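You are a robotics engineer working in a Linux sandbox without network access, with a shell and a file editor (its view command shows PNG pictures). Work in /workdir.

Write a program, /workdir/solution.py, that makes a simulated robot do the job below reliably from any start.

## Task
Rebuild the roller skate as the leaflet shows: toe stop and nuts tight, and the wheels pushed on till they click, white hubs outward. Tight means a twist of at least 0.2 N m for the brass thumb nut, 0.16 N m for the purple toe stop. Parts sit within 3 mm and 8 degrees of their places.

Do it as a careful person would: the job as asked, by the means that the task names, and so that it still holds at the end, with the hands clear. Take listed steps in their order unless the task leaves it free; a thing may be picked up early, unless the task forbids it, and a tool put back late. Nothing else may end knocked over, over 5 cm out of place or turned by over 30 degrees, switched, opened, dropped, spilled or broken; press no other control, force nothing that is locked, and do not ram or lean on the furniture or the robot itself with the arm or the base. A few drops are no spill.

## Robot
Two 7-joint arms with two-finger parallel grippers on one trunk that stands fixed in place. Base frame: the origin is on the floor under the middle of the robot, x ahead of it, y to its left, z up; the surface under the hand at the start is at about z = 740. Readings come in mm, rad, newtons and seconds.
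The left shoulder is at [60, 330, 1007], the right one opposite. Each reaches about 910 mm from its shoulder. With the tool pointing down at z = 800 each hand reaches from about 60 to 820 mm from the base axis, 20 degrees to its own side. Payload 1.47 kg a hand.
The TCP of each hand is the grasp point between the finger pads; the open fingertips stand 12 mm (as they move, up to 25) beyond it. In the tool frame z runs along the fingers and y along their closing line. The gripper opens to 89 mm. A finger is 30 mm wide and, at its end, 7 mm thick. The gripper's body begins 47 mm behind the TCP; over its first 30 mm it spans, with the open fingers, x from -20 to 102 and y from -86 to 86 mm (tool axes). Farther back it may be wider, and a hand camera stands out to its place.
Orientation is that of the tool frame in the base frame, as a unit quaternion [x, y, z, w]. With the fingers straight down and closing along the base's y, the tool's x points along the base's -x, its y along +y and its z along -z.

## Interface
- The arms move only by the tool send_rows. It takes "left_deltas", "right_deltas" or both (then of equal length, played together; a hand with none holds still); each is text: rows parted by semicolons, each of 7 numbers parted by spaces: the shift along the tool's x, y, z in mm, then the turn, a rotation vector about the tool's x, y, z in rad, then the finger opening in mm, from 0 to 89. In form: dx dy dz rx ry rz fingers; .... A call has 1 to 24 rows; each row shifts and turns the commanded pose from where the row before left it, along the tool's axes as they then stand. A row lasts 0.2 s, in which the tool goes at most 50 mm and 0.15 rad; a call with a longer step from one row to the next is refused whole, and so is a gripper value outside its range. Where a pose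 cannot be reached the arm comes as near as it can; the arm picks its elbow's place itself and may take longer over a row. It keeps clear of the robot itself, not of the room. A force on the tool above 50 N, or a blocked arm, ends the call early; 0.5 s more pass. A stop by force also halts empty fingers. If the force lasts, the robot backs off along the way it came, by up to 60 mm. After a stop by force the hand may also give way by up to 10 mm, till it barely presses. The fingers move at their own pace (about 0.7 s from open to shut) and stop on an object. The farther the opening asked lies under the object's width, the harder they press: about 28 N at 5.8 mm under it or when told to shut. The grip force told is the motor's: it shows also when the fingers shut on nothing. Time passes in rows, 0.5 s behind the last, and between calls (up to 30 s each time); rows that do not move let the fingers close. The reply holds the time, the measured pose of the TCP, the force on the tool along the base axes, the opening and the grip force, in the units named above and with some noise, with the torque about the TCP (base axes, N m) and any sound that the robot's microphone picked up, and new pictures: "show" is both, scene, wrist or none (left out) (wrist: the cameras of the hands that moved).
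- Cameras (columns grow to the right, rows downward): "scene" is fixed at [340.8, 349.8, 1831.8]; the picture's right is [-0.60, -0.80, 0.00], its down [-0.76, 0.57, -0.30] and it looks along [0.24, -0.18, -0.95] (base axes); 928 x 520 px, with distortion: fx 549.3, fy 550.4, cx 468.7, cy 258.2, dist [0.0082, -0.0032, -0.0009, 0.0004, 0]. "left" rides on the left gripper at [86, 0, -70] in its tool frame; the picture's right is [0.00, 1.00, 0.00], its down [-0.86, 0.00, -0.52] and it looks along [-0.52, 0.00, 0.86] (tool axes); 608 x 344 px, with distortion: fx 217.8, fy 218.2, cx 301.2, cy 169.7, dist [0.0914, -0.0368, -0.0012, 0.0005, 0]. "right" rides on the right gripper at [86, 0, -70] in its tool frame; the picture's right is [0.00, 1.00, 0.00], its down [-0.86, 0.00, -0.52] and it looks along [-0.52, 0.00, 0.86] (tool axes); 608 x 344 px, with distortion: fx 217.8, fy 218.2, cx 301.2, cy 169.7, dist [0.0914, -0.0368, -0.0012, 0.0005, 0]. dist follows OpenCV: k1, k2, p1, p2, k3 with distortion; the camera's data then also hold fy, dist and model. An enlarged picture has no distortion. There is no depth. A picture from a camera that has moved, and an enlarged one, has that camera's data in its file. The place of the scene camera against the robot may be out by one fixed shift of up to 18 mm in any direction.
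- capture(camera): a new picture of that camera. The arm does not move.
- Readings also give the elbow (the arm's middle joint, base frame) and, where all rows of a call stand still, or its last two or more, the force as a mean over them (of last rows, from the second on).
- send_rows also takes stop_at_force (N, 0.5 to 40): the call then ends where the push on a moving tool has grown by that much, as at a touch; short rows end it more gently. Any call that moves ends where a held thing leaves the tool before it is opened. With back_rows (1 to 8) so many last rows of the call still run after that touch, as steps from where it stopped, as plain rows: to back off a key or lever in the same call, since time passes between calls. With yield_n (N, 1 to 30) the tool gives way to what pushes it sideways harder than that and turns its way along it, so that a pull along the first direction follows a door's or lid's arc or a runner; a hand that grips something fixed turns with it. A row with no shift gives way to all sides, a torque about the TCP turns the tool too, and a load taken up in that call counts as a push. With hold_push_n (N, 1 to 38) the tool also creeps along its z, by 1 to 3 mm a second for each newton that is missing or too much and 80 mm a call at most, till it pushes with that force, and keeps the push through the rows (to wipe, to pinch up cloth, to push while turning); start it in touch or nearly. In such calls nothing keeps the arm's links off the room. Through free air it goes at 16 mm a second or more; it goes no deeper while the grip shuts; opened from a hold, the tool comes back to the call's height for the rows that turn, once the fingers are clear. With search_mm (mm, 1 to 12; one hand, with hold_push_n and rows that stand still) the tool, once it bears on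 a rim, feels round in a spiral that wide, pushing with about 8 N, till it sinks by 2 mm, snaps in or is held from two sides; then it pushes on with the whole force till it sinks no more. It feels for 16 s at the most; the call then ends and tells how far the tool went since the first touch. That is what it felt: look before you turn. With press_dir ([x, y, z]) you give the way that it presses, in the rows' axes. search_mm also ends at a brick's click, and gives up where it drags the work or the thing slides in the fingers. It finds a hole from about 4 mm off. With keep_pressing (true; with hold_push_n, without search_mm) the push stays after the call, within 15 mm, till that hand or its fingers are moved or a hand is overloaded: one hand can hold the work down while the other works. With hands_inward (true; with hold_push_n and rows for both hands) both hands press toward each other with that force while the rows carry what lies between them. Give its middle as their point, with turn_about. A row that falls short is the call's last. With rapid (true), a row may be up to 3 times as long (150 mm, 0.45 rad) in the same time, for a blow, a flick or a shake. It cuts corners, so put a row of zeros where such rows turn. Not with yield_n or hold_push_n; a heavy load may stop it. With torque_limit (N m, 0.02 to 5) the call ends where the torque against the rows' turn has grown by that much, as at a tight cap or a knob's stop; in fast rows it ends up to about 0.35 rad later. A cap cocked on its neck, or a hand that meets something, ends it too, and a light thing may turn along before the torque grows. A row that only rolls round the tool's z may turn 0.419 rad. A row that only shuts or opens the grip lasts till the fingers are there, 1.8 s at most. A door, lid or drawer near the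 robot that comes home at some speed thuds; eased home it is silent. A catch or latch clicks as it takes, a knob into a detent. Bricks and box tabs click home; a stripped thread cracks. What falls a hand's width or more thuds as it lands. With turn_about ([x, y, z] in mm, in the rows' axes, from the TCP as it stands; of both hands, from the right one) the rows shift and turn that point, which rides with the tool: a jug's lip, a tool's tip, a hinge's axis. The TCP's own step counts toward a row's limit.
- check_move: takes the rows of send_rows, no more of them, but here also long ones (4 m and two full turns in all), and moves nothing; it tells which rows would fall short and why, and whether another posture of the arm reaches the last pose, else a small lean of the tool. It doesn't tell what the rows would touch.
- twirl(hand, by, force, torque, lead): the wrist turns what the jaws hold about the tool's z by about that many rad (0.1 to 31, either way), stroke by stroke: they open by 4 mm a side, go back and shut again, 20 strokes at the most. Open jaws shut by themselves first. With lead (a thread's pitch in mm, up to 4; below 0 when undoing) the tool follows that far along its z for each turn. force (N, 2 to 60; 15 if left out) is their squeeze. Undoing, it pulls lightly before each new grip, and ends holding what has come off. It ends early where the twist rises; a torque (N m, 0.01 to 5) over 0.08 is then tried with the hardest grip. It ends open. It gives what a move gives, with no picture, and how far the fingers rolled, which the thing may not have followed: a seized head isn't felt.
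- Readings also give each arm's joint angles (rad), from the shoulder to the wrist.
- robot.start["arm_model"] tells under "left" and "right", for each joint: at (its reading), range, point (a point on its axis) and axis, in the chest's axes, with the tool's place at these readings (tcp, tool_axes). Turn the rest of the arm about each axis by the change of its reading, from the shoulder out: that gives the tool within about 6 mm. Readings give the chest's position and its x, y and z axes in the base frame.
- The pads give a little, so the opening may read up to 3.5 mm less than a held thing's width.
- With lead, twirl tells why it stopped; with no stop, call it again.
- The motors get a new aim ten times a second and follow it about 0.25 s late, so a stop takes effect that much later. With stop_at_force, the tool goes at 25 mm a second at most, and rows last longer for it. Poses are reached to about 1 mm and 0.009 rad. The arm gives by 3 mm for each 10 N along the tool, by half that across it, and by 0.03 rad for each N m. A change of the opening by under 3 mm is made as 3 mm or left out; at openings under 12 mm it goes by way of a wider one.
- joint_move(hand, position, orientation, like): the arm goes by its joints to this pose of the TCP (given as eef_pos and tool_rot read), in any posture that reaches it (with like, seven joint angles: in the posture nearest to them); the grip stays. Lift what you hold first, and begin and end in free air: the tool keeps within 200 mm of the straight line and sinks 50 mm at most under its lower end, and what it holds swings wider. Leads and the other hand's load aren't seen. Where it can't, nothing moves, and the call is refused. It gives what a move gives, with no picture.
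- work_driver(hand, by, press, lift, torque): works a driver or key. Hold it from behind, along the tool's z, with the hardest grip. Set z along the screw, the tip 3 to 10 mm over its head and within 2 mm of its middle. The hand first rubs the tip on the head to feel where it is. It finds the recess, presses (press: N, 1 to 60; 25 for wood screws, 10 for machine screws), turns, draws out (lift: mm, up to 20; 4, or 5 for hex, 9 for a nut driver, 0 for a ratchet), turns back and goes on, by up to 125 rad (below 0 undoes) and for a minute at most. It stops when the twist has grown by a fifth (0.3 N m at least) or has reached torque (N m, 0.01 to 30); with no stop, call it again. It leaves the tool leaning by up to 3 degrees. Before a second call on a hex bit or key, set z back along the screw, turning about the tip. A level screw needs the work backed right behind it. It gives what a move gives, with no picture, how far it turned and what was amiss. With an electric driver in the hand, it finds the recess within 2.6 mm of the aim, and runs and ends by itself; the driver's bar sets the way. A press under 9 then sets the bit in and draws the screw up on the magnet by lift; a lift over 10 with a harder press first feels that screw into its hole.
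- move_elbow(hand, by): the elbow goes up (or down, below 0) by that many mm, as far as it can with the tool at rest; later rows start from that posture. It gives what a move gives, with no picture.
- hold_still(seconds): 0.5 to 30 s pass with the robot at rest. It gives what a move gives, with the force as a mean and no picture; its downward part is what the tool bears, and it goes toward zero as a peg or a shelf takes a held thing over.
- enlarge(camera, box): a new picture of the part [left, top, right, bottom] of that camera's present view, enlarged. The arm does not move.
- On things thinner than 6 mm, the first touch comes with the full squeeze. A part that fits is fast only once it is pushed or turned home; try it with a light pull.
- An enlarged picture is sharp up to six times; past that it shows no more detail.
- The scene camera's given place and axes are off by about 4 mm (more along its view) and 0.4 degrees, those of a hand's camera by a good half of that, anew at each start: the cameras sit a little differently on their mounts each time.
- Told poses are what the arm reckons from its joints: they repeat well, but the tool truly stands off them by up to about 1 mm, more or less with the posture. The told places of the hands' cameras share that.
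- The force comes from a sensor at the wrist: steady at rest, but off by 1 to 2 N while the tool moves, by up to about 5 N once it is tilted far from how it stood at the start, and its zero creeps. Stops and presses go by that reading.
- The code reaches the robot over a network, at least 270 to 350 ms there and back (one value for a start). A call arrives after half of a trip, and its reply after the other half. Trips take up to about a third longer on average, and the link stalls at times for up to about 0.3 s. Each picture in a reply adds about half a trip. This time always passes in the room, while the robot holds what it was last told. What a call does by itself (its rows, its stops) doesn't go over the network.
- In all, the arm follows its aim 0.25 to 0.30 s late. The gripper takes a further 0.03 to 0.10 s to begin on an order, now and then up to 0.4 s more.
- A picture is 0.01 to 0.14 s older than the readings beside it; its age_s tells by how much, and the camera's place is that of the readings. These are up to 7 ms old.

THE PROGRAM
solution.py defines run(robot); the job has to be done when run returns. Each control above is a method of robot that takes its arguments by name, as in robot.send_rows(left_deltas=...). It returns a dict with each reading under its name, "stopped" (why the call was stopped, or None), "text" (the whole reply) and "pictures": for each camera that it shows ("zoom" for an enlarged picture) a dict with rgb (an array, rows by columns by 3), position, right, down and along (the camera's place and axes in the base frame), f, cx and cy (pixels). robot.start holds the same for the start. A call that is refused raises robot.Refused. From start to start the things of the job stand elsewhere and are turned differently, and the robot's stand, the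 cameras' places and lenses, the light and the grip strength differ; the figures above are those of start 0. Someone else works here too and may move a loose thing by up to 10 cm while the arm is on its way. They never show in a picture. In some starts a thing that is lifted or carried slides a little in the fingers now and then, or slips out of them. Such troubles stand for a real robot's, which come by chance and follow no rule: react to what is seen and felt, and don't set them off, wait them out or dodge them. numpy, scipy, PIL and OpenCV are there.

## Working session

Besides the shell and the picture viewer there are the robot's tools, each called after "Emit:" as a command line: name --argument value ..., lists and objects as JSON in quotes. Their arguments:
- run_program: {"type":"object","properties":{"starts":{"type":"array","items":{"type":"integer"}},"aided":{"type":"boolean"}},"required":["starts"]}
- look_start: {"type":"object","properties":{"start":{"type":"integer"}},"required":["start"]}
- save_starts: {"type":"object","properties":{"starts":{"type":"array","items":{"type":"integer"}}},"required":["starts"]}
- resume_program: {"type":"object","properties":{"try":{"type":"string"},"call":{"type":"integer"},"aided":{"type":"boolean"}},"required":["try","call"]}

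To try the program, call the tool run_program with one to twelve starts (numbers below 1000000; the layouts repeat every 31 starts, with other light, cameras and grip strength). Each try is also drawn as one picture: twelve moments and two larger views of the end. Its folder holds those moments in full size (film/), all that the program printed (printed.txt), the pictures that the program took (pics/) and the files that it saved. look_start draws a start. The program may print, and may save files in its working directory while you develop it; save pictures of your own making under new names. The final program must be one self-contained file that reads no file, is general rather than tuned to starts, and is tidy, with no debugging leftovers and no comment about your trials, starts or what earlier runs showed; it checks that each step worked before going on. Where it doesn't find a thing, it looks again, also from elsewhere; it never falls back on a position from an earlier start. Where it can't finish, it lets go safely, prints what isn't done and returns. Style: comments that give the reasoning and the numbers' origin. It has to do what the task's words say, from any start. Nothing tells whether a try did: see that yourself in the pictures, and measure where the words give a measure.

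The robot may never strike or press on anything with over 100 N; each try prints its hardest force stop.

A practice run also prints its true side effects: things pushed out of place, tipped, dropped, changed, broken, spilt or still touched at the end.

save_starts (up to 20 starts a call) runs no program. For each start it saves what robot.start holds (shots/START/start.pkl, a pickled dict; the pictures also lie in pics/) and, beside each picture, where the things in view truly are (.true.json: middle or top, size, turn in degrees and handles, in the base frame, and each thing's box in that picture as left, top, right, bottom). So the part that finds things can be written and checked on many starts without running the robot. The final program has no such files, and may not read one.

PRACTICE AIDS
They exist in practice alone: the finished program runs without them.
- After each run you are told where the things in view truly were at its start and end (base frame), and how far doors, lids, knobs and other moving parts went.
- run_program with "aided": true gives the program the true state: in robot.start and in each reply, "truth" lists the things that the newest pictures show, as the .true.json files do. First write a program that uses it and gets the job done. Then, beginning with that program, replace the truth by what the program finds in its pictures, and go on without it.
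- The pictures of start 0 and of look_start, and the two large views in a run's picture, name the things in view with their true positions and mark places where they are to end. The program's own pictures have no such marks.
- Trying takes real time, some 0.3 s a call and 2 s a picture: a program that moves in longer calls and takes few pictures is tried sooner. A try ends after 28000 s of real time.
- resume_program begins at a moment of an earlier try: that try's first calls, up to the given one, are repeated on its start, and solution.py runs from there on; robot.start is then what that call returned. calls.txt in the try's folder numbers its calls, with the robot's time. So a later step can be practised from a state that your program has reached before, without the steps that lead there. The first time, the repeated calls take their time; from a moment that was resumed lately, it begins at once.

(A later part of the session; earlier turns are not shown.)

View /workdir/runs/003_start0/z_leaf.png

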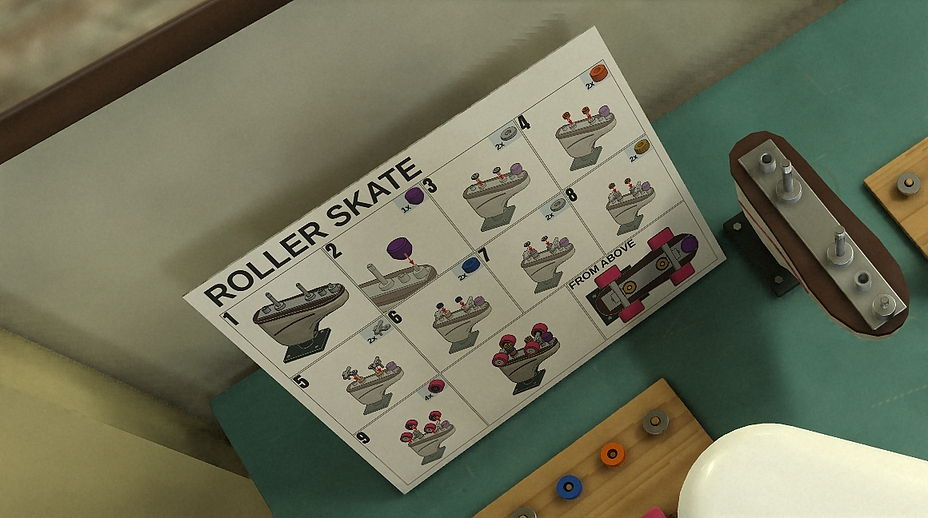

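View /workdir/runs/003_start0/film.png

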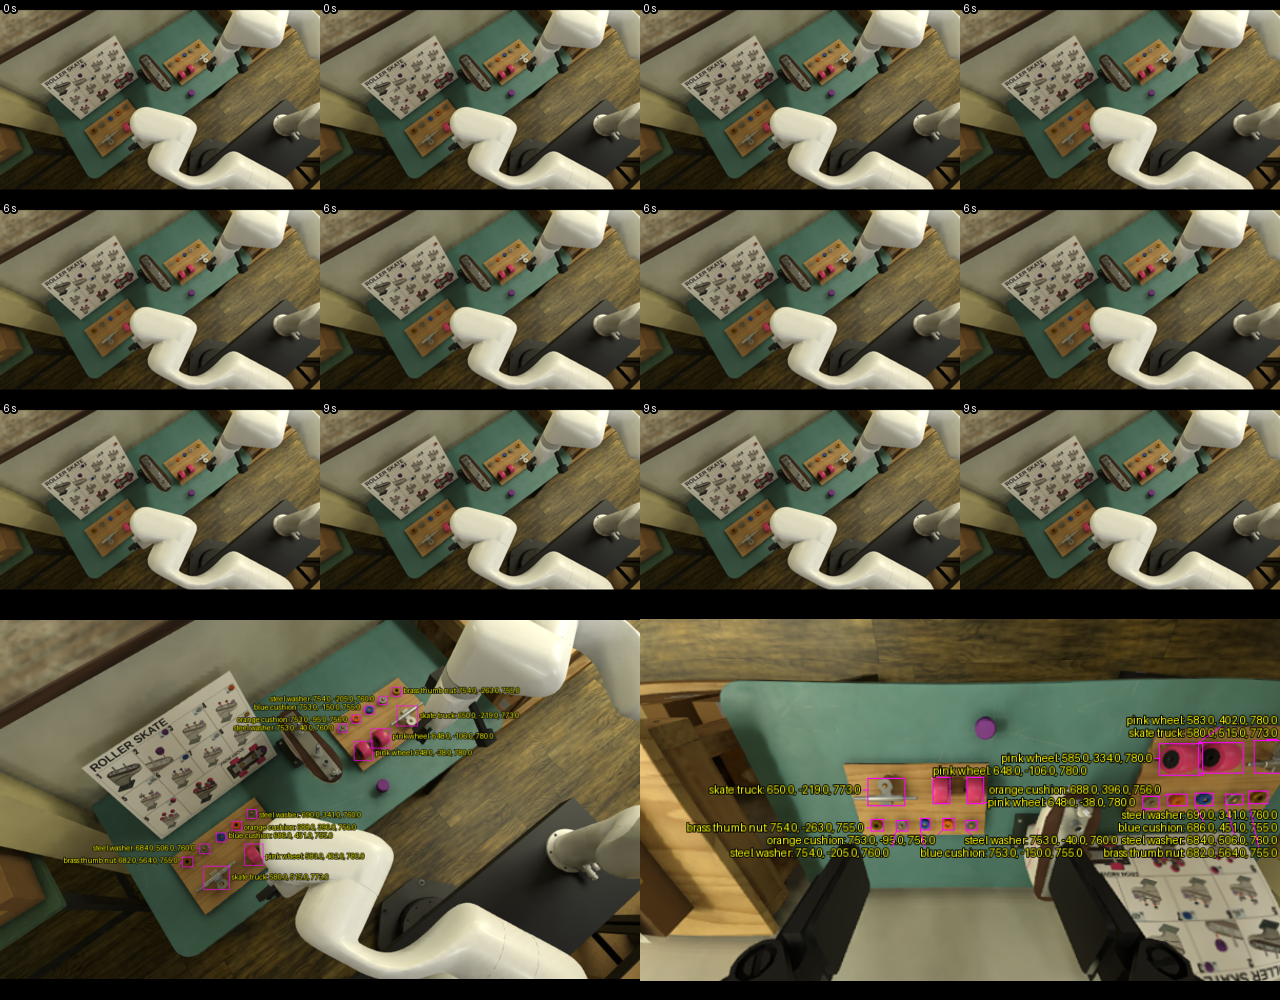

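View /workdir/runs/003_start0/z_l1.png

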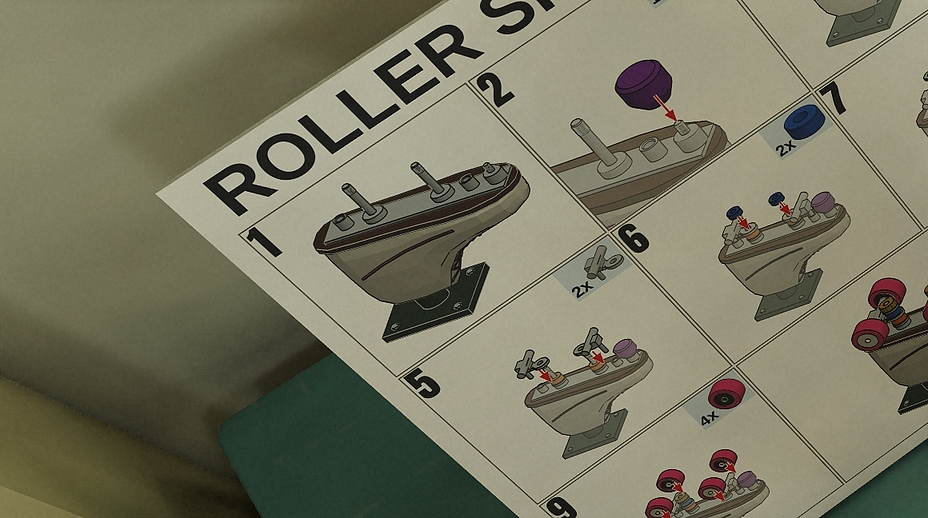

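View /workdir/runs/003_start0/z_l5.png

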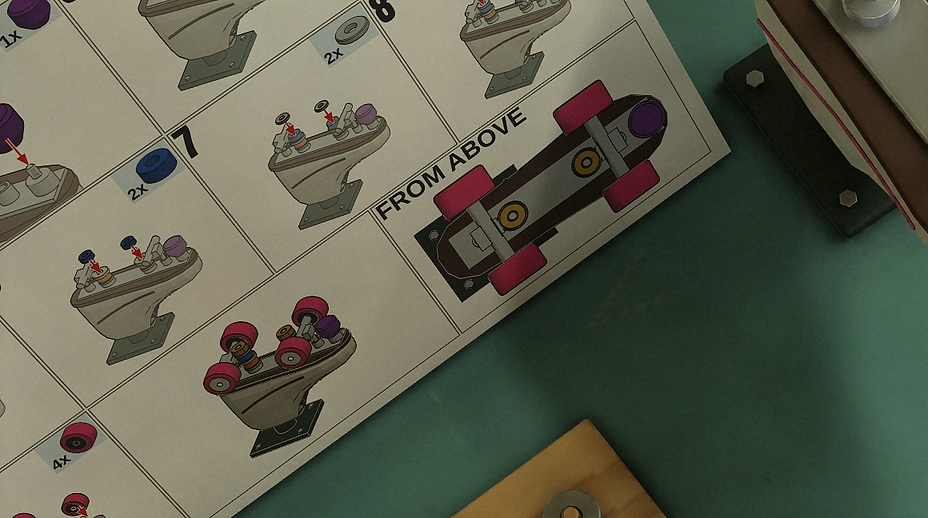

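View /workdir/runs/003_start0/z_skate.png

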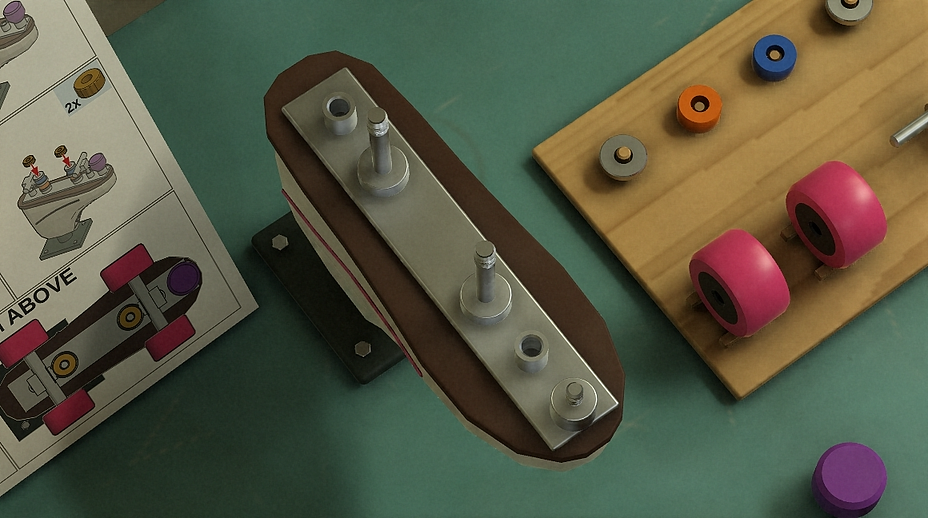

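View /workdir/runs/003_start0/z_br.png

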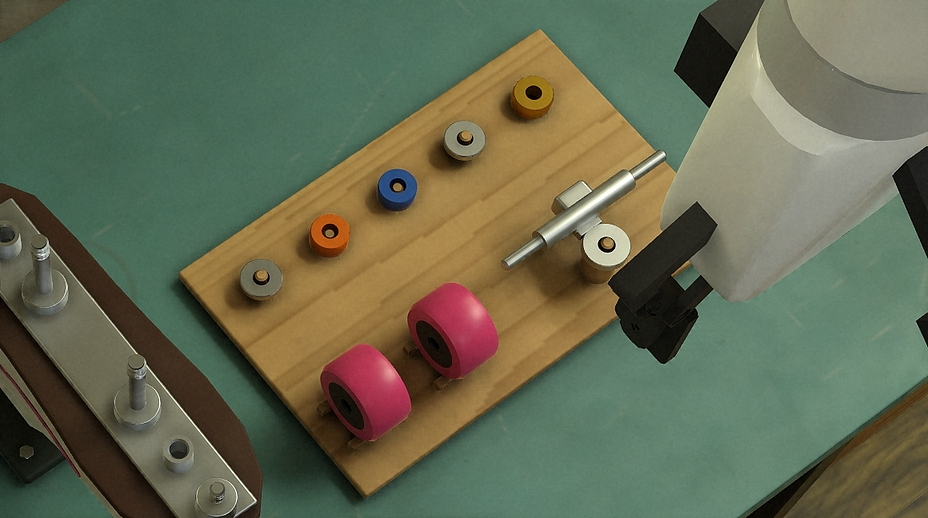

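View /tmp/sheet0.png

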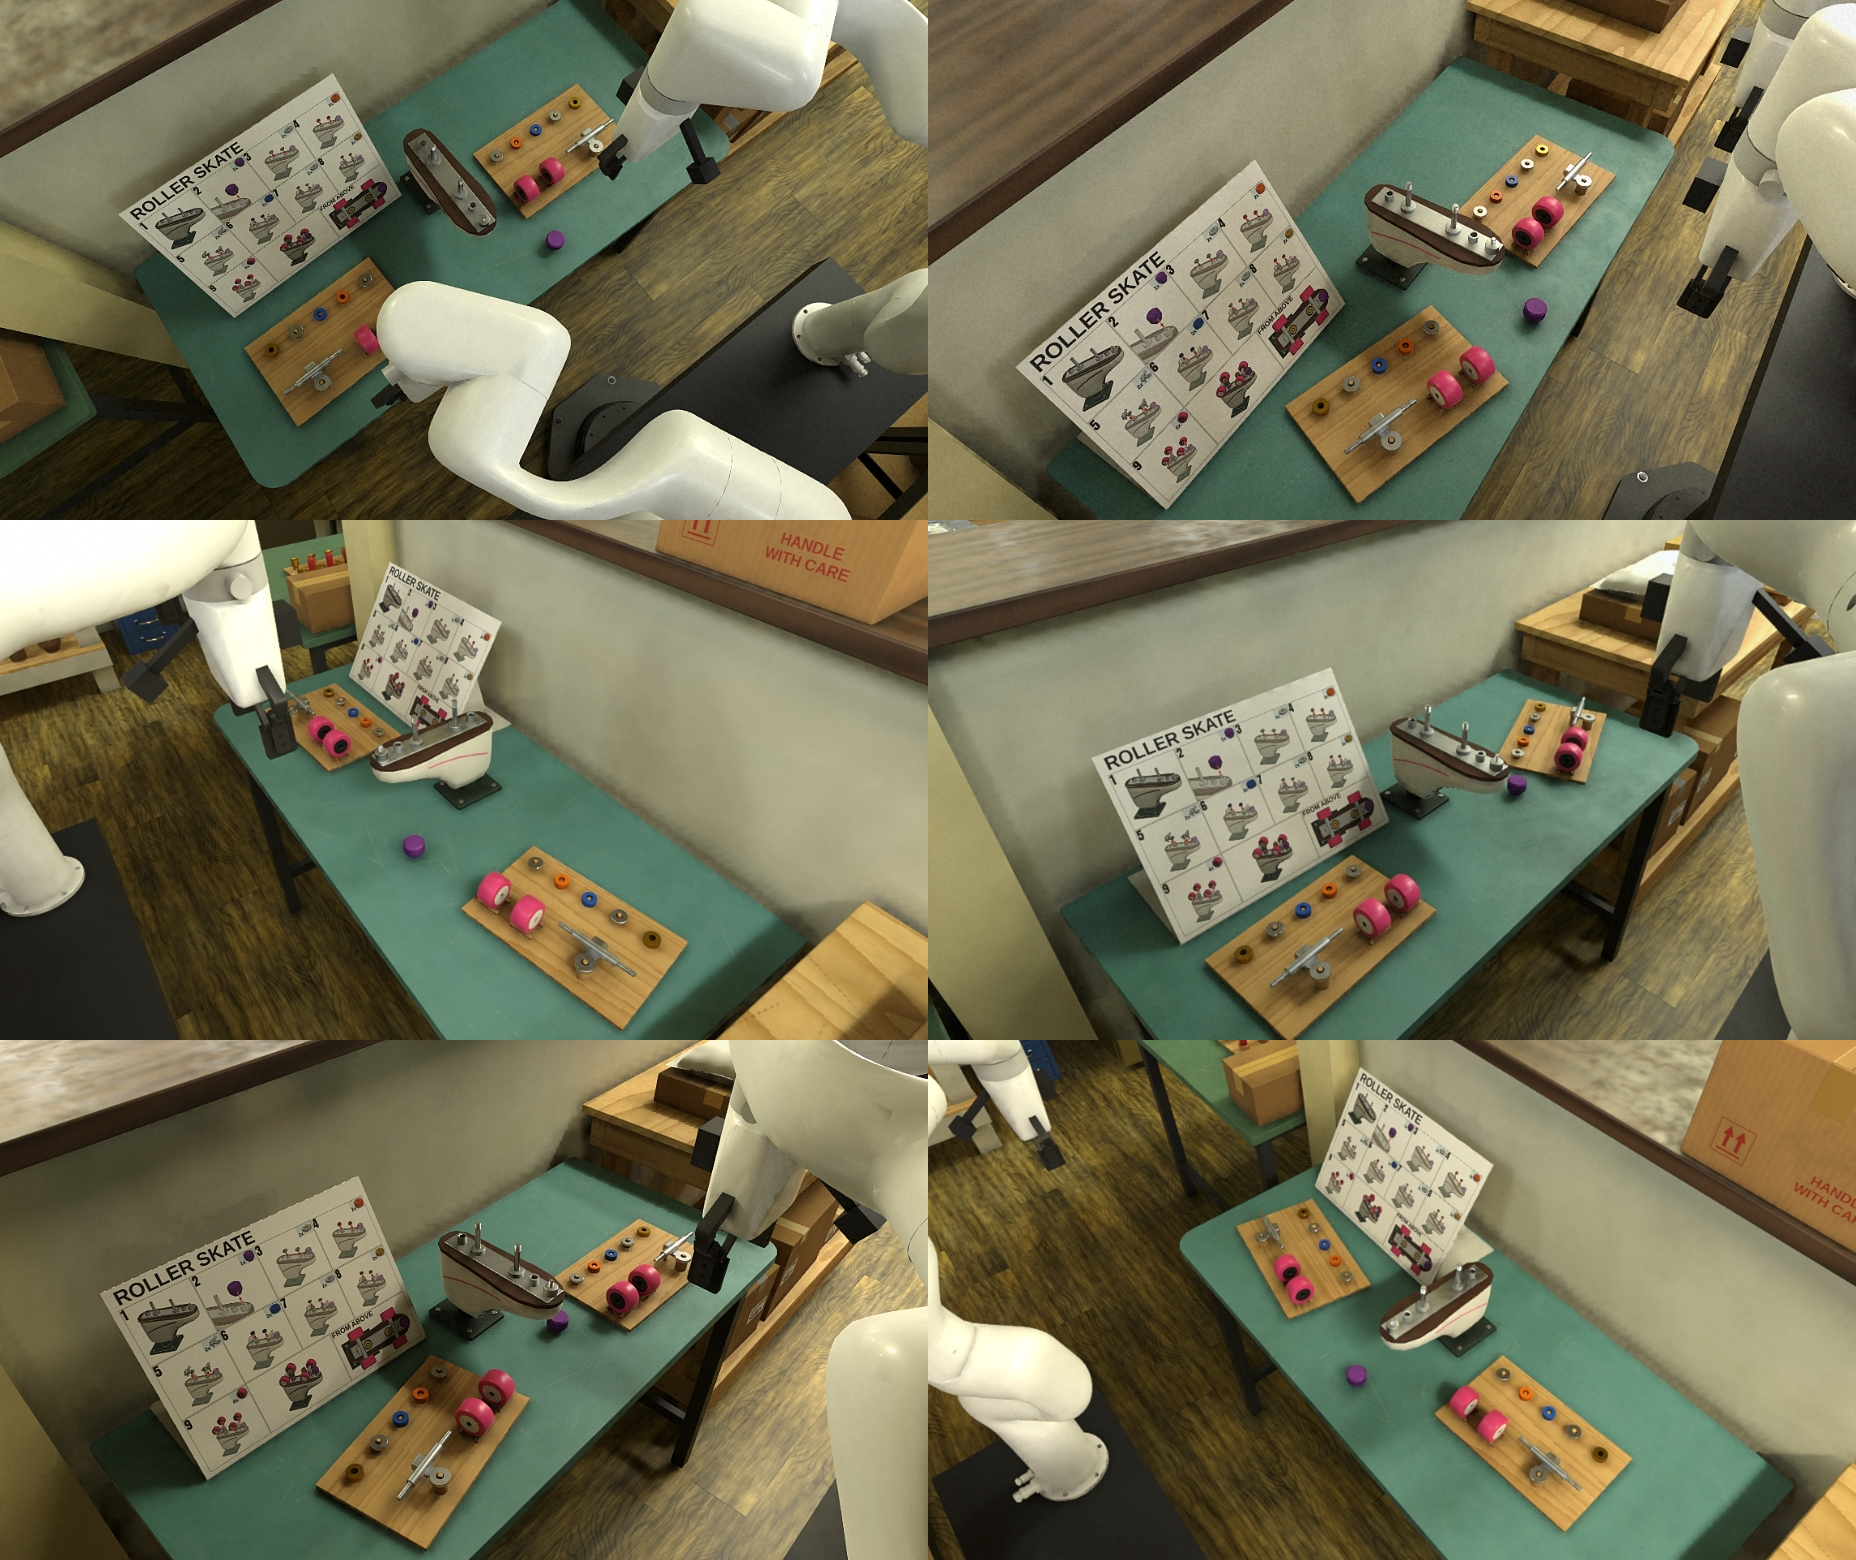

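```bash
cd /workdir; python3 - <<'EOF'
import json,pickle,numpy as np
for i in range(20):
    s=pickle.load(open(f'shots/{i}/start.pkl','rb'))
    th={}
    for c in ['scene','left','right']:
        for t in json.load(open(f'shots/{i}/pics/000_{c}.true.json'))['things']:
            th[(t['name'],tuple(t['centre']))]=t
    print(i,'L',s['left_eef_pos'],'R',s['right_eef_pos'],'cam',s['pictures']['scene']['position'], s['chest position'], s['pictures']['left']['f'],s['pictures']['left']['dist'])
    print('   ', '; '.join(f"{t['name'].split()[-1]} {t['centre'][0]:.0f},{t['centre'][1]:.0f},{t['centre'][2]:.0f} y{t['yaw']:.0f}" for t in th.values() if t['name'] not in('steel washer','blue cushion','orange cushion')), len(th))
EOF
```

```text
0 L [420.6, 328.7, 1131.0] R [500.0, -72.7, 1126.0] cam [ 340.8  349.8 1831.8] [-0.1, 0.0, 1007.0] 217.8 [ 0.0914 -0.0368 -0.0012  0.0005  0.    ]
    truck 580,515,773 y2; truck 650,-219,773 y0; wheel 585,334,780 y-65; wheel 583,402,780 y-65; nut 682,564,755 y-88; wheel 648,-38,780 y-112; wheel 648,-106,780 y-112; nut 754,-263,755 y-90 16
1 L [334.8, 204.5, 1156.4] R [375.8, -110.0, 1108.2] cam [ 380.7  731.6 1717.2] [0.0, 0.1, 1006.9] 217.8 [ 0.0914 -0.0368 -0.0012  0.0005  0.    ]
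    truck 605,404,773 y-17; truck 588,-233,773 y-6; wheel 550,232,780 y-85; wheel 570,297,780 y-85; nut 718,416,755 y-107; wheel 605,-53,780 y-118; wheel 598,-120,780 y-118; nut 687,-288,755 y-96 16
2 L [375.4, 270.9, 1181.3] R [385.4, -72.2, 1164.3] cam [ 251.8 -633.6 1529.4] [-0.1, -0.0, 1007.1] 217.8 [ 0.0914 -0.0368 -0.0012  0.0005  0.    ]
    truck 615,535,773 y4; truck 684,-331,773 y11; wheel 625,354,780 y-64; wheel 621,422,780 y-64; nut 716,587,755 y-86; wheel 648,-154,780 y-102; wheel 661,-220,780 y-102; nut 794,-356,755 y-79 16
3 L [324.1, 219.8, 1174.6] R [385.2, -563.5, 1082.2] cam [ 138.5  817.8 1490.8] [0.1, 0.1, 1007.2] 217.8 [ 0.0914 -0.0368 -0.0012  0.0005  0.    ]
    truck 599,516,773 y2; truck 688,-343,773 y21; wheel 605,336,780 y-65; wheel 602,403,780 y-65; nut 701,565,755 y-88; wheel 622,-174,780 y-92; wheel 646,-238,780 y-92; nut 801,-348,755 y-69 16
4 L [329.5, 211.0, 1181.1] R [381.4, -569.7, 1083.0] cam [ 151.4  759.9 1583.3] [-0.0, 0.0, 1007.0] 217.8 [ 0.0914 -0.0368 -0.0012  0.0005  0.    ]
    truck 569,404,773 y13; truck 585,-270,773 y-2; wheel 609,227,780 y-55; wheel 594,293,780 y-55; nut 661,471,755 y-77; wheel 589,-89,780 y-114; wheel 587,-157,780 y-114; nut 688,-318,755 y-92 16
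5 L [292.9, 656.2, 1120.1] R [401.8, -539.4, 1110.6] cam [ 149.8 -443.  1868.4] [-0.0, 0.1, 1006.9] 217.8 [ 0.0914 -0.0368 -0.0012  0.0005  0.    ]
    truck 617,555,773 y-11; truck 673,-209,773 y4; wheel 582,378,780 y-78; wheel 595,444,780 y-79; nut 728,579,755 y-101; wheel 660,-29,780 y-109; wheel 665,-96,780 y-109; nut 779,-248,755 y-86 16
6 L [358.1, 158.3, 1171.9] R [381.8, -568.0, 1107.0] cam [ 300.9  899.9 1555.5] [-0.0, 0.1, 1006.9] 217.8 [ 0.0914 -0.0368 -0.0012  0.0005  0.    ]
    truck 628,499,773 y-1; truck 615,-335,773 y7; wheel 624,318,780 y-68; wheel 625,386,780 y-68; nut 733,543,755 y-91; wheel 592,-155,780 y-106; wheel 600,-222,780 y-106; nut 723,-367,755 y-83 16
7 L [369.0, 279.2, 1101.0] R [378.3, -98.9, 1125.0] cam [ 207.3 1181.1 1643.4] [0.2, 0.0, 1007.2] 217.8 [ 0.0914 -0.0368 -0.0012  0.0005  0.    ]
    truck 605,531,773 y2; truck 620,-283,773 y19; wheel 610,350,780 y-65; wheel 608,418,780 y-66; nut 707,580,755 y-88; wheel 560,-112,780 y-94; wheel 582,-176,780 y-94; nut 733,-291,755 y-71 16
8 L [322.6, 221.5, 1187.8] R [378.1, -99.2, 1157.6] cam [ 203.6  648.5 1638.3] [-0.2, 0.1, 1007.0] 217.8 [ 0.0914 -0.0368 -0.0012  0.0005  0.    ]
    truck 533,440,773 y-3; truck 634,-170,773 y-3; wheel 522,259,780 y-53; wheel 526,327,780 y-53; nut 639,479,755 y-93; wheel 641,11,780 y-115; wheel 638,-57,780 y-115; nut 735,-220,755 y-93 16
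9 L [328.2, 214.1, 1178.8] R [393.5, -551.6, 1096.4] cam [ 225.   513.5 1843.2] [-0.1, 0.1, 1006.9] 217.8 [ 0.0914 -0.0368 -0.0012  0.0005  0.    ]
    truck 533,512,773 y8; truck 610,-268,773 y-11; wheel 557,332,780 y-59; wheel 548,400,780 y-59; nut 630,571,755 y-82; wheel 643,-90,780 y-124; wheel 630,-157,780 y-124; nut 703,-332,755 y-101 16
10 L [331.3, 208.9, 1160.1] R [379.5, -571.2, 1118.7] cam [ 189.2  579.7 1797.4] [0.2, -0.0, 1006.9] 217.8 [ 0.0914 -0.0368 -0.0012  0.0005  0.    ]
    truck 608,475,773 y-13; truck 669,-305,773 y10; wheel 566,299,780 y-80; wheel 581,365,780 y-80; nut 719,496,755 y-103; wheel 637,-127,780 y-103; wheel 648,-194,780 y-103; nut 779,-332,755 y-80 16
11 L [335.9, 202.0, 1185.7] R [465.2, -649.9, 1101.2] cam [ 341.6  874.2 1565.2] [-0.0, -0.1, 1007.0] 217.8 [ 0.0914 -0.0368 -0.0012  0.0005  0.    ]
    truck 603,415,773 y-4; truck 590,-292,773 y0; wheel 589,235,780 y-71; wheel 594,303,780 y-72; nut 709,453,755 y-94; wheel 588,-111,780 y-112; wheel 588,-179,780 y-112; nut 694,-336,755 y-90 16
12 L [358.7, 156.2, 1138.4] R [377.0, -106.4, 1188.7] cam [ 233.2  634.3 1659.7] [0.0, 0.1, 1006.9] 217.8 [ 0.0914 -0.0368 -0.0012  0.0005  0.    ]
    truck 571,379,773 y-10; truck 683,-226,773 y-3; wheel 539,200,780 y-30; wheel 550,267,780 y-30; nut 681,405,755 y-100; wheel 692,-46,780 y-116; wheel 688,-113,780 y-116; nut 784,-277,755 y-93 16
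13 L [340.7, 192.4, 1179.7] R [391.9, -554.0, 1107.4] cam [  73.8 -554.4 1727.1] [-0.0, 0.1, 1007.1] 217.8 [ 0.0914 -0.0368 -0.0012  0.0005  0.    ]
    truck 607,450,773 y-5; truck 661,-199,773 y5; wheel 590,270,780 y-72; wheel 596,337,780 y-72; nut 714,486,755 y-95; wheel 644,-18,780 y-107; wheel 650,-86,780 y-107; nut 769,-234,755 y-85 16
14 L [389.1, 250.3, 1106.1] R [386.3, -562.4, 1092.4] cam [ 333.2  616.8 1828.8] [-0.2, 0.0, 1007.1] 217.8 [ 0.0914 -0.0368 -0.0012  0.0005  0.    ]
    truck 584,422,773 y5; truck 658,-241,773 y9; wheel 600,241,780 y-62; wheel 594,309,780 y-62; nut 683,476,755 y-85; wheel 627,-62,780 y-103; wheel 638,-129,780 y-103; nut 768,-268,755 y-81 16
15 L [344.3, 187.6, 1164.5] R [366.5, -587.6, 1110.0] cam [ 119.9 -434.3 1850.7] [0.1, 0.0, 1007.0] 217.8 [ 0.0914 -0.0368 -0.0012  0.0005  0.    ]
    truck 610,399,773 y-11; truck 577,-283,773 y-23; wheel 573,222,780 y-79; wheel 586,289,780 y-79; nut 720,423,755 y-101; wheel 647,-116,780 y-136; wheel 621,-179,780 y-136; nut 655,-365,755 y-113 16
16 L [312.3, 641.1, 1140.4] R [379.4, -96.8, 1144.1] cam [ 296.5  914.9 1579.3] [0.1, -0.1, 1007.0] 217.8 [ 0.0914 -0.0368 -0.0012  0.0005  0.    ]
    truck 629,493,773 y-4; truck 693,-279,773 y17; wheel 617,312,780 y-71; wheel 622,380,780 y-71; nut 736,531,755 y-94; wheel 638,-106,780 y-95; wheel 658,-171,780 y-95; nut 806,-291,755 y-73 16
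17 L [378.0, 266.9, 1098.0] R [387.1, -59.3, 1178.6] cam [ 322.3  930.8 1426.6] [-0.0, -0.1, 1007.0] 217.8 [ 0.0914 -0.0368 -0.0012  0.0005  0.    ]
    truck 561,474,773 y0; truck 580,-255,773 y12; wheel 559,293,780 y-68; wheel 560,361,780 y-68; nut 665,518,755 y-90; wheel 543,-78,780 y-149; wheel 557,-144,780 y-149; nut 691,-278,755 y-78 16
18 L [385.2, 257.0, 1105.2] R [383.7, -77.1, 1093.9] cam [ 147.3  708.4 2033.2] [-0.2, -0.0, 1006.9] 217.8 [ 0.0914 -0.0368 -0.0012  0.0005  0.    ]
    truck 561,443,773 y9; truck 604,-295,773 y-3; wheel 588,264,780 y-58; wheel 578,331,780 y-59; nut 657,503,755 y-81; wheel 611,-114,780 y-115; wheel 608,-182,780 y-115; nut 705,-344,755 y-93 16
19 L [391.9, -1.4, 1126.1] R [342.0, -439.0, 1181.0] cam [ 792.6  411.6 1491.3] [0.1, -0.2, 1007.0] 217.8 [ 0.0914 -0.0368 -0.0012  0.0005  0.    ]
    truck 714,-71,773 y-45; truck 229,-629,773 y-26; wheel 584,-197,780 y-113; wheel 633,-149,780 y-113; nut 819,-113,755 y-135; wheel 306,-465,780 y174; wheel 276,-527,780 y174; nut 303,-714,755 y-116 16
```

View /tmp/sheet6.png

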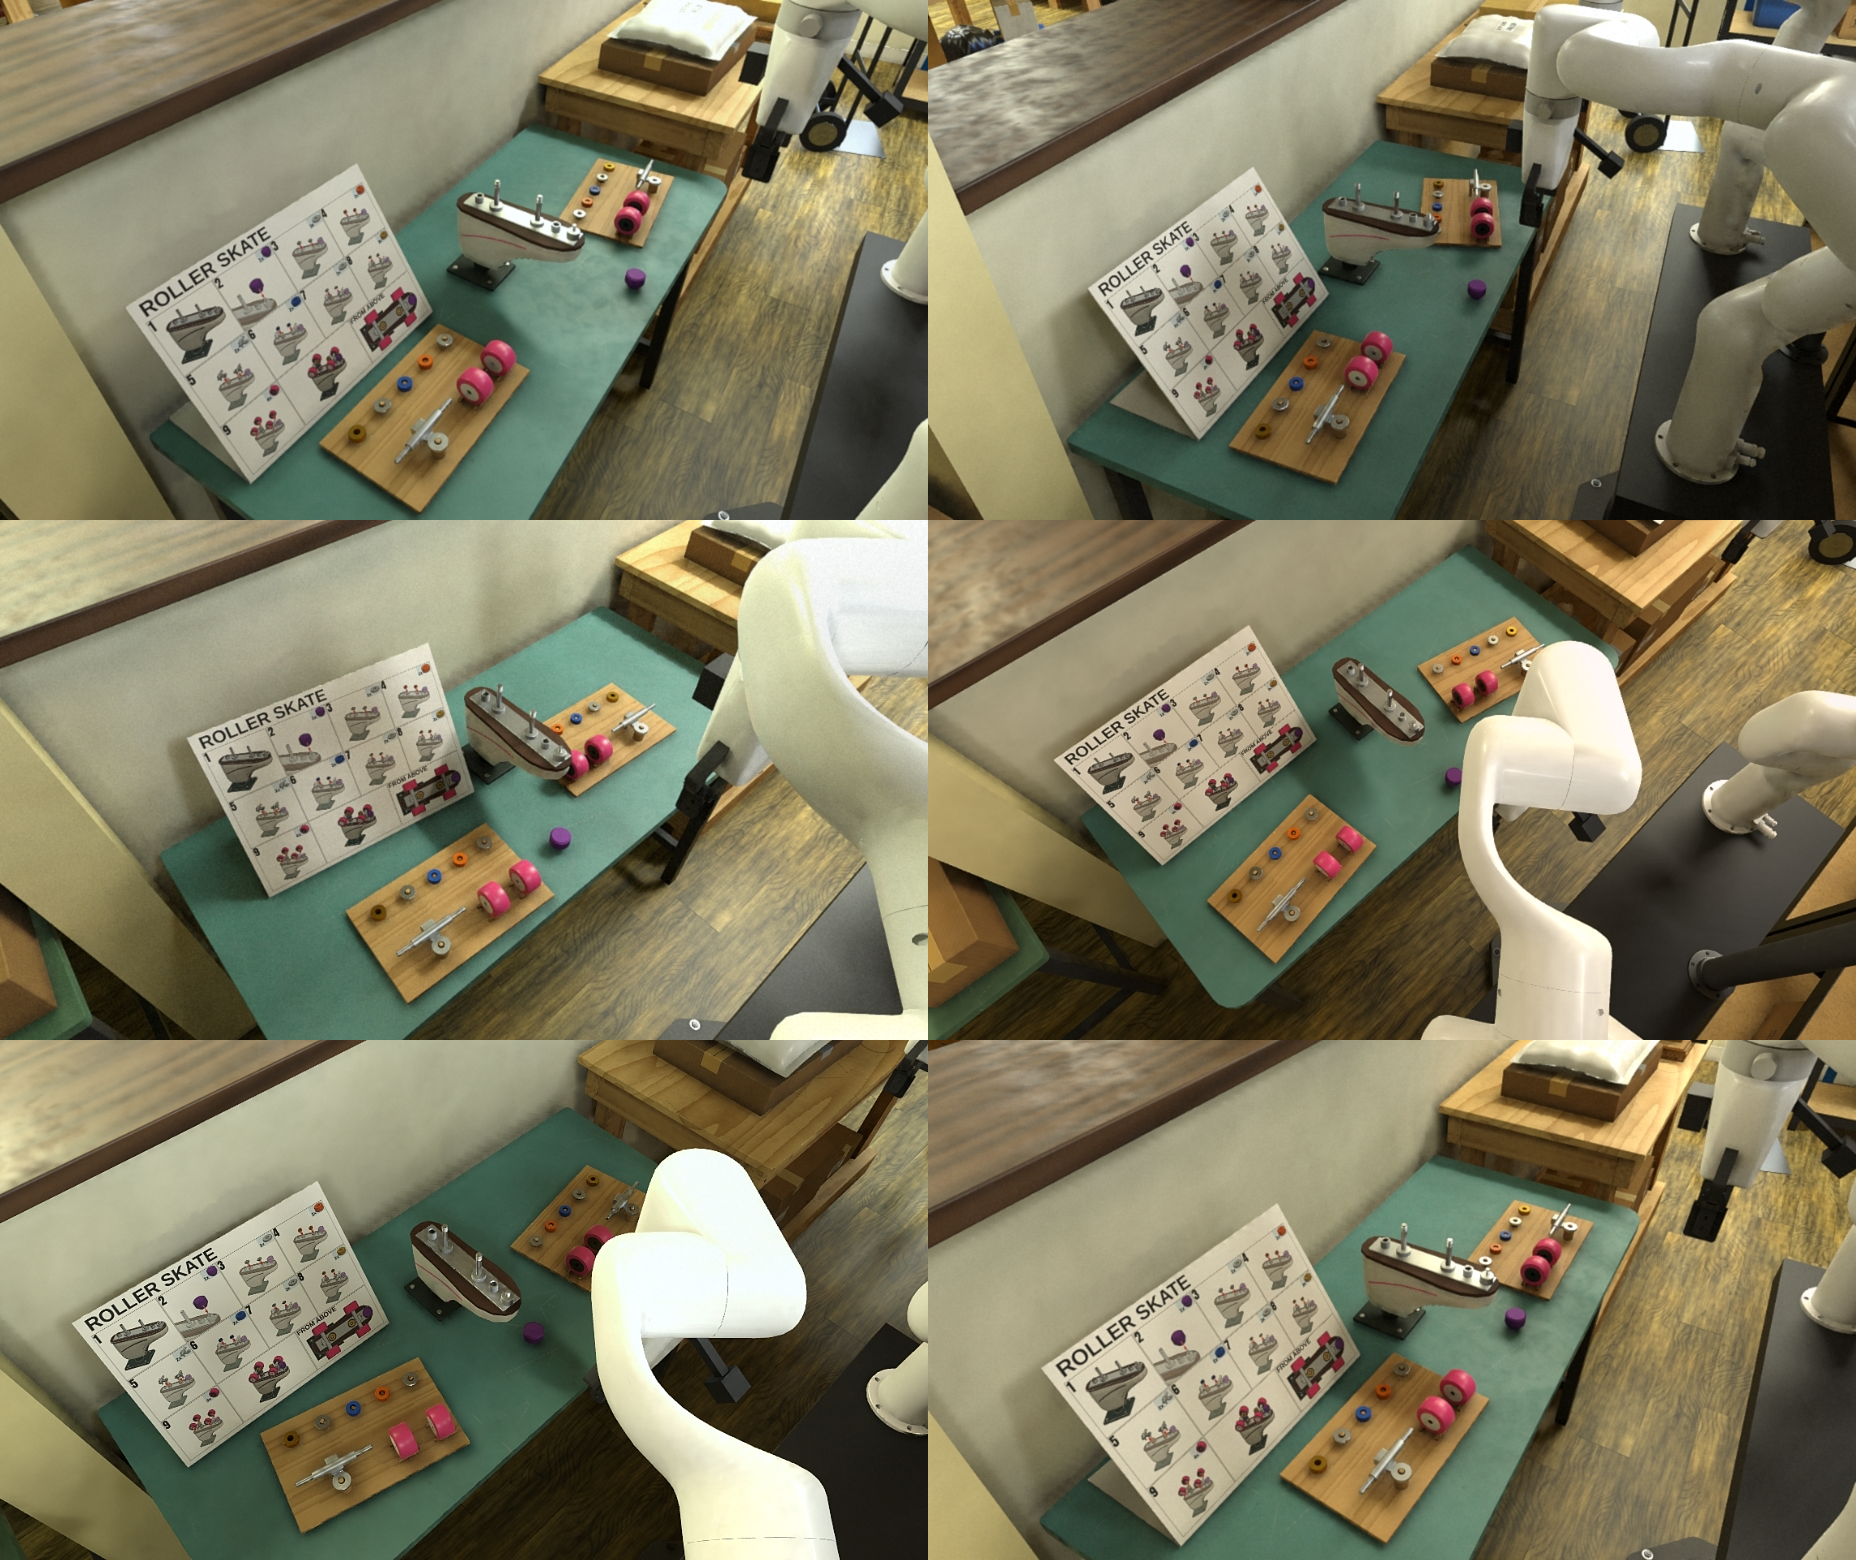

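```bash
cd /workdir; python3 - <<'EOF'
import pickle
from PIL import Image
s=pickle.load(open('shots/19/start.pkl','rb'))
print(s['text'])
W=Image.new('RGB',(928+608,690))
W.paste(Image.fromarray(s['pictures']['scene']['rgb']),(0,0))
W.paste(Image.fromarray(s['pictures']['left']['rgb']),(928,0))
W.paste(Image.fromarray(s['pictures']['right']['rgb']),(928,345))
W.save('/tmp/a.png')
for i in range(20):
    s=pickle.load(open(f'shots/{i}/start.pkl','rb'))
    print(i, s['left_joint angles'], s['right_joint angles'], s['left_tool_rot'], s['pictures']['scene']['f'], s['pictures']['right']['f'])
EOF
```

```text
time: 0.0
left_eef_pos: [391.9, -1.4, 1126.1]
left_tool_rot: [-0.001, 1.0, 0.0, 0.0]
left_wrist_force: [0.0, 0.0, 0.0]
left_torque: [0.0, 0.0, 0.0]
left_finger_gap: 88.8
left_finger_force: 0.2
left_joint angles: [0.606, -0.01, 0.178, 1.595, 0.002, 1.557, -2.358]
left_elbow: [94.9, 295.0, 1300.1]
right_eef_pos: [342.0, -439.0, 1181.0]
right_tool_rot: [0.0, 1.0, 0.0, 0.0]
right_wrist_force: [0.0, 0.0, 0.0]
right_torque: [0.0, 0.0, 0.0]
right_finger_gap: 88.8
right_finger_force: 0.0
right_joint angles: [-1.033, -0.578, 0.401, 1.885, 0.22, 1.792, 2.499]
right_elbow: [17.1, -217.1, 1279.0]
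chest position: [0.1, -0.2, 1007.0]
chest axes: [[1.0, 0.0004, 0.0], [-0.0004, 1.0, 0.0], [0.0, 0.0, 1.0]]
0 [-1.194, -0.644, 0.787, 1.913, 0.445, 1.702, 2.686] [0.157, 0.154, 0.422, 1.412, -0.063, 1.592, -2.569] [0.0, 1.0, -0.001, 0.0] 549.3 217.8
1 [1.176, -0.634, -0.454, 1.977, -0.267, 1.744, -2.384] [0.941, -0.321, -0.271, 1.948, -0.086, 1.503, -2.452] [-0.001, 1.0, 0.0, -0.001] 662.4 217.8
2 [1.494, -0.761, -0.698, 1.81, -0.49, 1.918, -2.374] [0.611, -0.164, 0.051, 1.649, 0.009, 1.655, -2.473] [0.0, 1.0, 0.0, 0.0] 596.0 217.8
3 [1.382, -0.738, -0.527, 1.929, -0.36, 1.857, -2.274] [-0.827, -0.269, 0.175, 1.984, 0.047, 1.422, 2.477] [0.001, 1.0, -0.001, 0.0] 615.4 217.8
4 [1.196, -0.63, -0.45, 1.895, -0.267, 1.819, -2.388] [-0.749, -0.264, 0.093, 1.981, 0.024, 1.422, 2.477] [0.0, 1.0, 0.0, 0.0] 676.2 217.8
5 [-0.805, -0.251, -0.122, 1.862, -0.03, 1.527, 2.218] [-0.763, -0.258, 0.18, 1.894, 0.045, 1.501, 2.55] [0.0, 1.0, 0.001, 0.0] 692.6 217.8
6 [0.852, -0.401, -0.236, 1.827, -0.093, 1.703, -2.519] [-0.536, -0.257, -0.086, 1.904, -0.023, 1.492, 2.524] [0.0, 1.0, 0.0, 0.0] 620.2 217.8
7 [0.656, -0.595, -0.34, 2.155, -0.188, 1.555, -2.766] [0.855, -0.272, -0.188, 1.864, -0.051, 1.546, -2.468] [0.0, 1.0, 0.0, 0.0] 692.6 217.8
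8 [1.194, -0.656, -0.442, 1.887, -0.278, 1.855, -2.388] [0.841, -0.248, -0.176, 1.747, -0.044, 1.639, -2.475] [0.002, 1.0, 0.003, 0.0] 573.8 217.8
9 [1.396, -0.712, -0.538, 1.901, -0.356, 1.859, -2.274] [-0.97, -0.276, 0.325, 1.939, 0.087, 1.466, 2.475] [0.0, 1.0, -0.001, 0.0] 547.5 217.8
10 [1.166, -0.648, -0.445, 1.974, -0.265, 1.758, -2.391] [-0.82, -0.253, 0.147, 1.868, 0.037, 1.524, 2.461] [0.0, 1.0, -0.001, 0.0] 658.7 217.8
11 [1.093, -0.562, -0.398, 1.861, -0.218, 1.803, -2.435] [-0.457, 0.147, -0.236, 1.484, 0.035, 1.515, 2.449] [-0.003, 1.0, 0.002, 0.002] 640.1 217.8
12 [0.96, -0.443, -0.314, 1.95, -0.131, 1.614, -2.471] [0.827, -0.227, -0.173, 1.634, -0.038, 1.733, -2.489] [-0.001, 1.0, -0.001, -0.001] 685.7 217.8
13 [1.276, -0.586, -0.499, 1.862, -0.276, 1.798, -2.356] [-0.756, -0.257, 0.138, 1.904, 0.035, 1.494, 2.515] [0.0, 1.0, 0.0, 0.0] 692.6 217.8
14 [1.288, -0.686, -0.695, 2.059, -0.419, 1.637, -2.456] [-0.775, -0.265, 0.133, 1.955, 0.035, 1.447, 2.489] [0.0, 1.0, 0.0, 0.001] 624.6 217.8
15 [1.103, -0.543, -0.412, 1.915, -0.211, 1.73, -2.426] [-0.761, -0.253, 0.052, 1.895, 0.014, 1.501, 2.429] [-0.002, 1.0, 0.001, 0.0] 649.4 217.8
16 [-0.602, -0.241, -0.241, 1.785, -0.054, 1.59, 2.304] [0.77, -0.248, -0.115, 1.789, -0.03, 1.6, -2.484] [0.0, 1.0, -0.001, 0.0] 632.2 217.8
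17 [0.876, -0.602, -0.473, 2.135, -0.262, 1.557, -2.66] [1.241, -0.133, -0.49, 1.555, -0.063, 1.702, -2.396] [0.0, 1.0, 0.0, 0.0] 564.2 217.8
18 [0.897, -0.562, -0.476, 2.091, -0.248, 1.562, -2.653] [0.74, -0.227, -0.066, 1.916, -0.014, 1.452, -2.466] [0.0, 1.0, 0.0, 0.0] 692.6 217.8
19 [0.606, -0.01, 0.178, 1.595, 0.002, 1.557, -2.358] [-1.033, -0.578, 0.401, 1.885, 0.22, 1.792, 2.499] [-0.001, 1.0, 0.0, 0.0] 563.9 217.8
```

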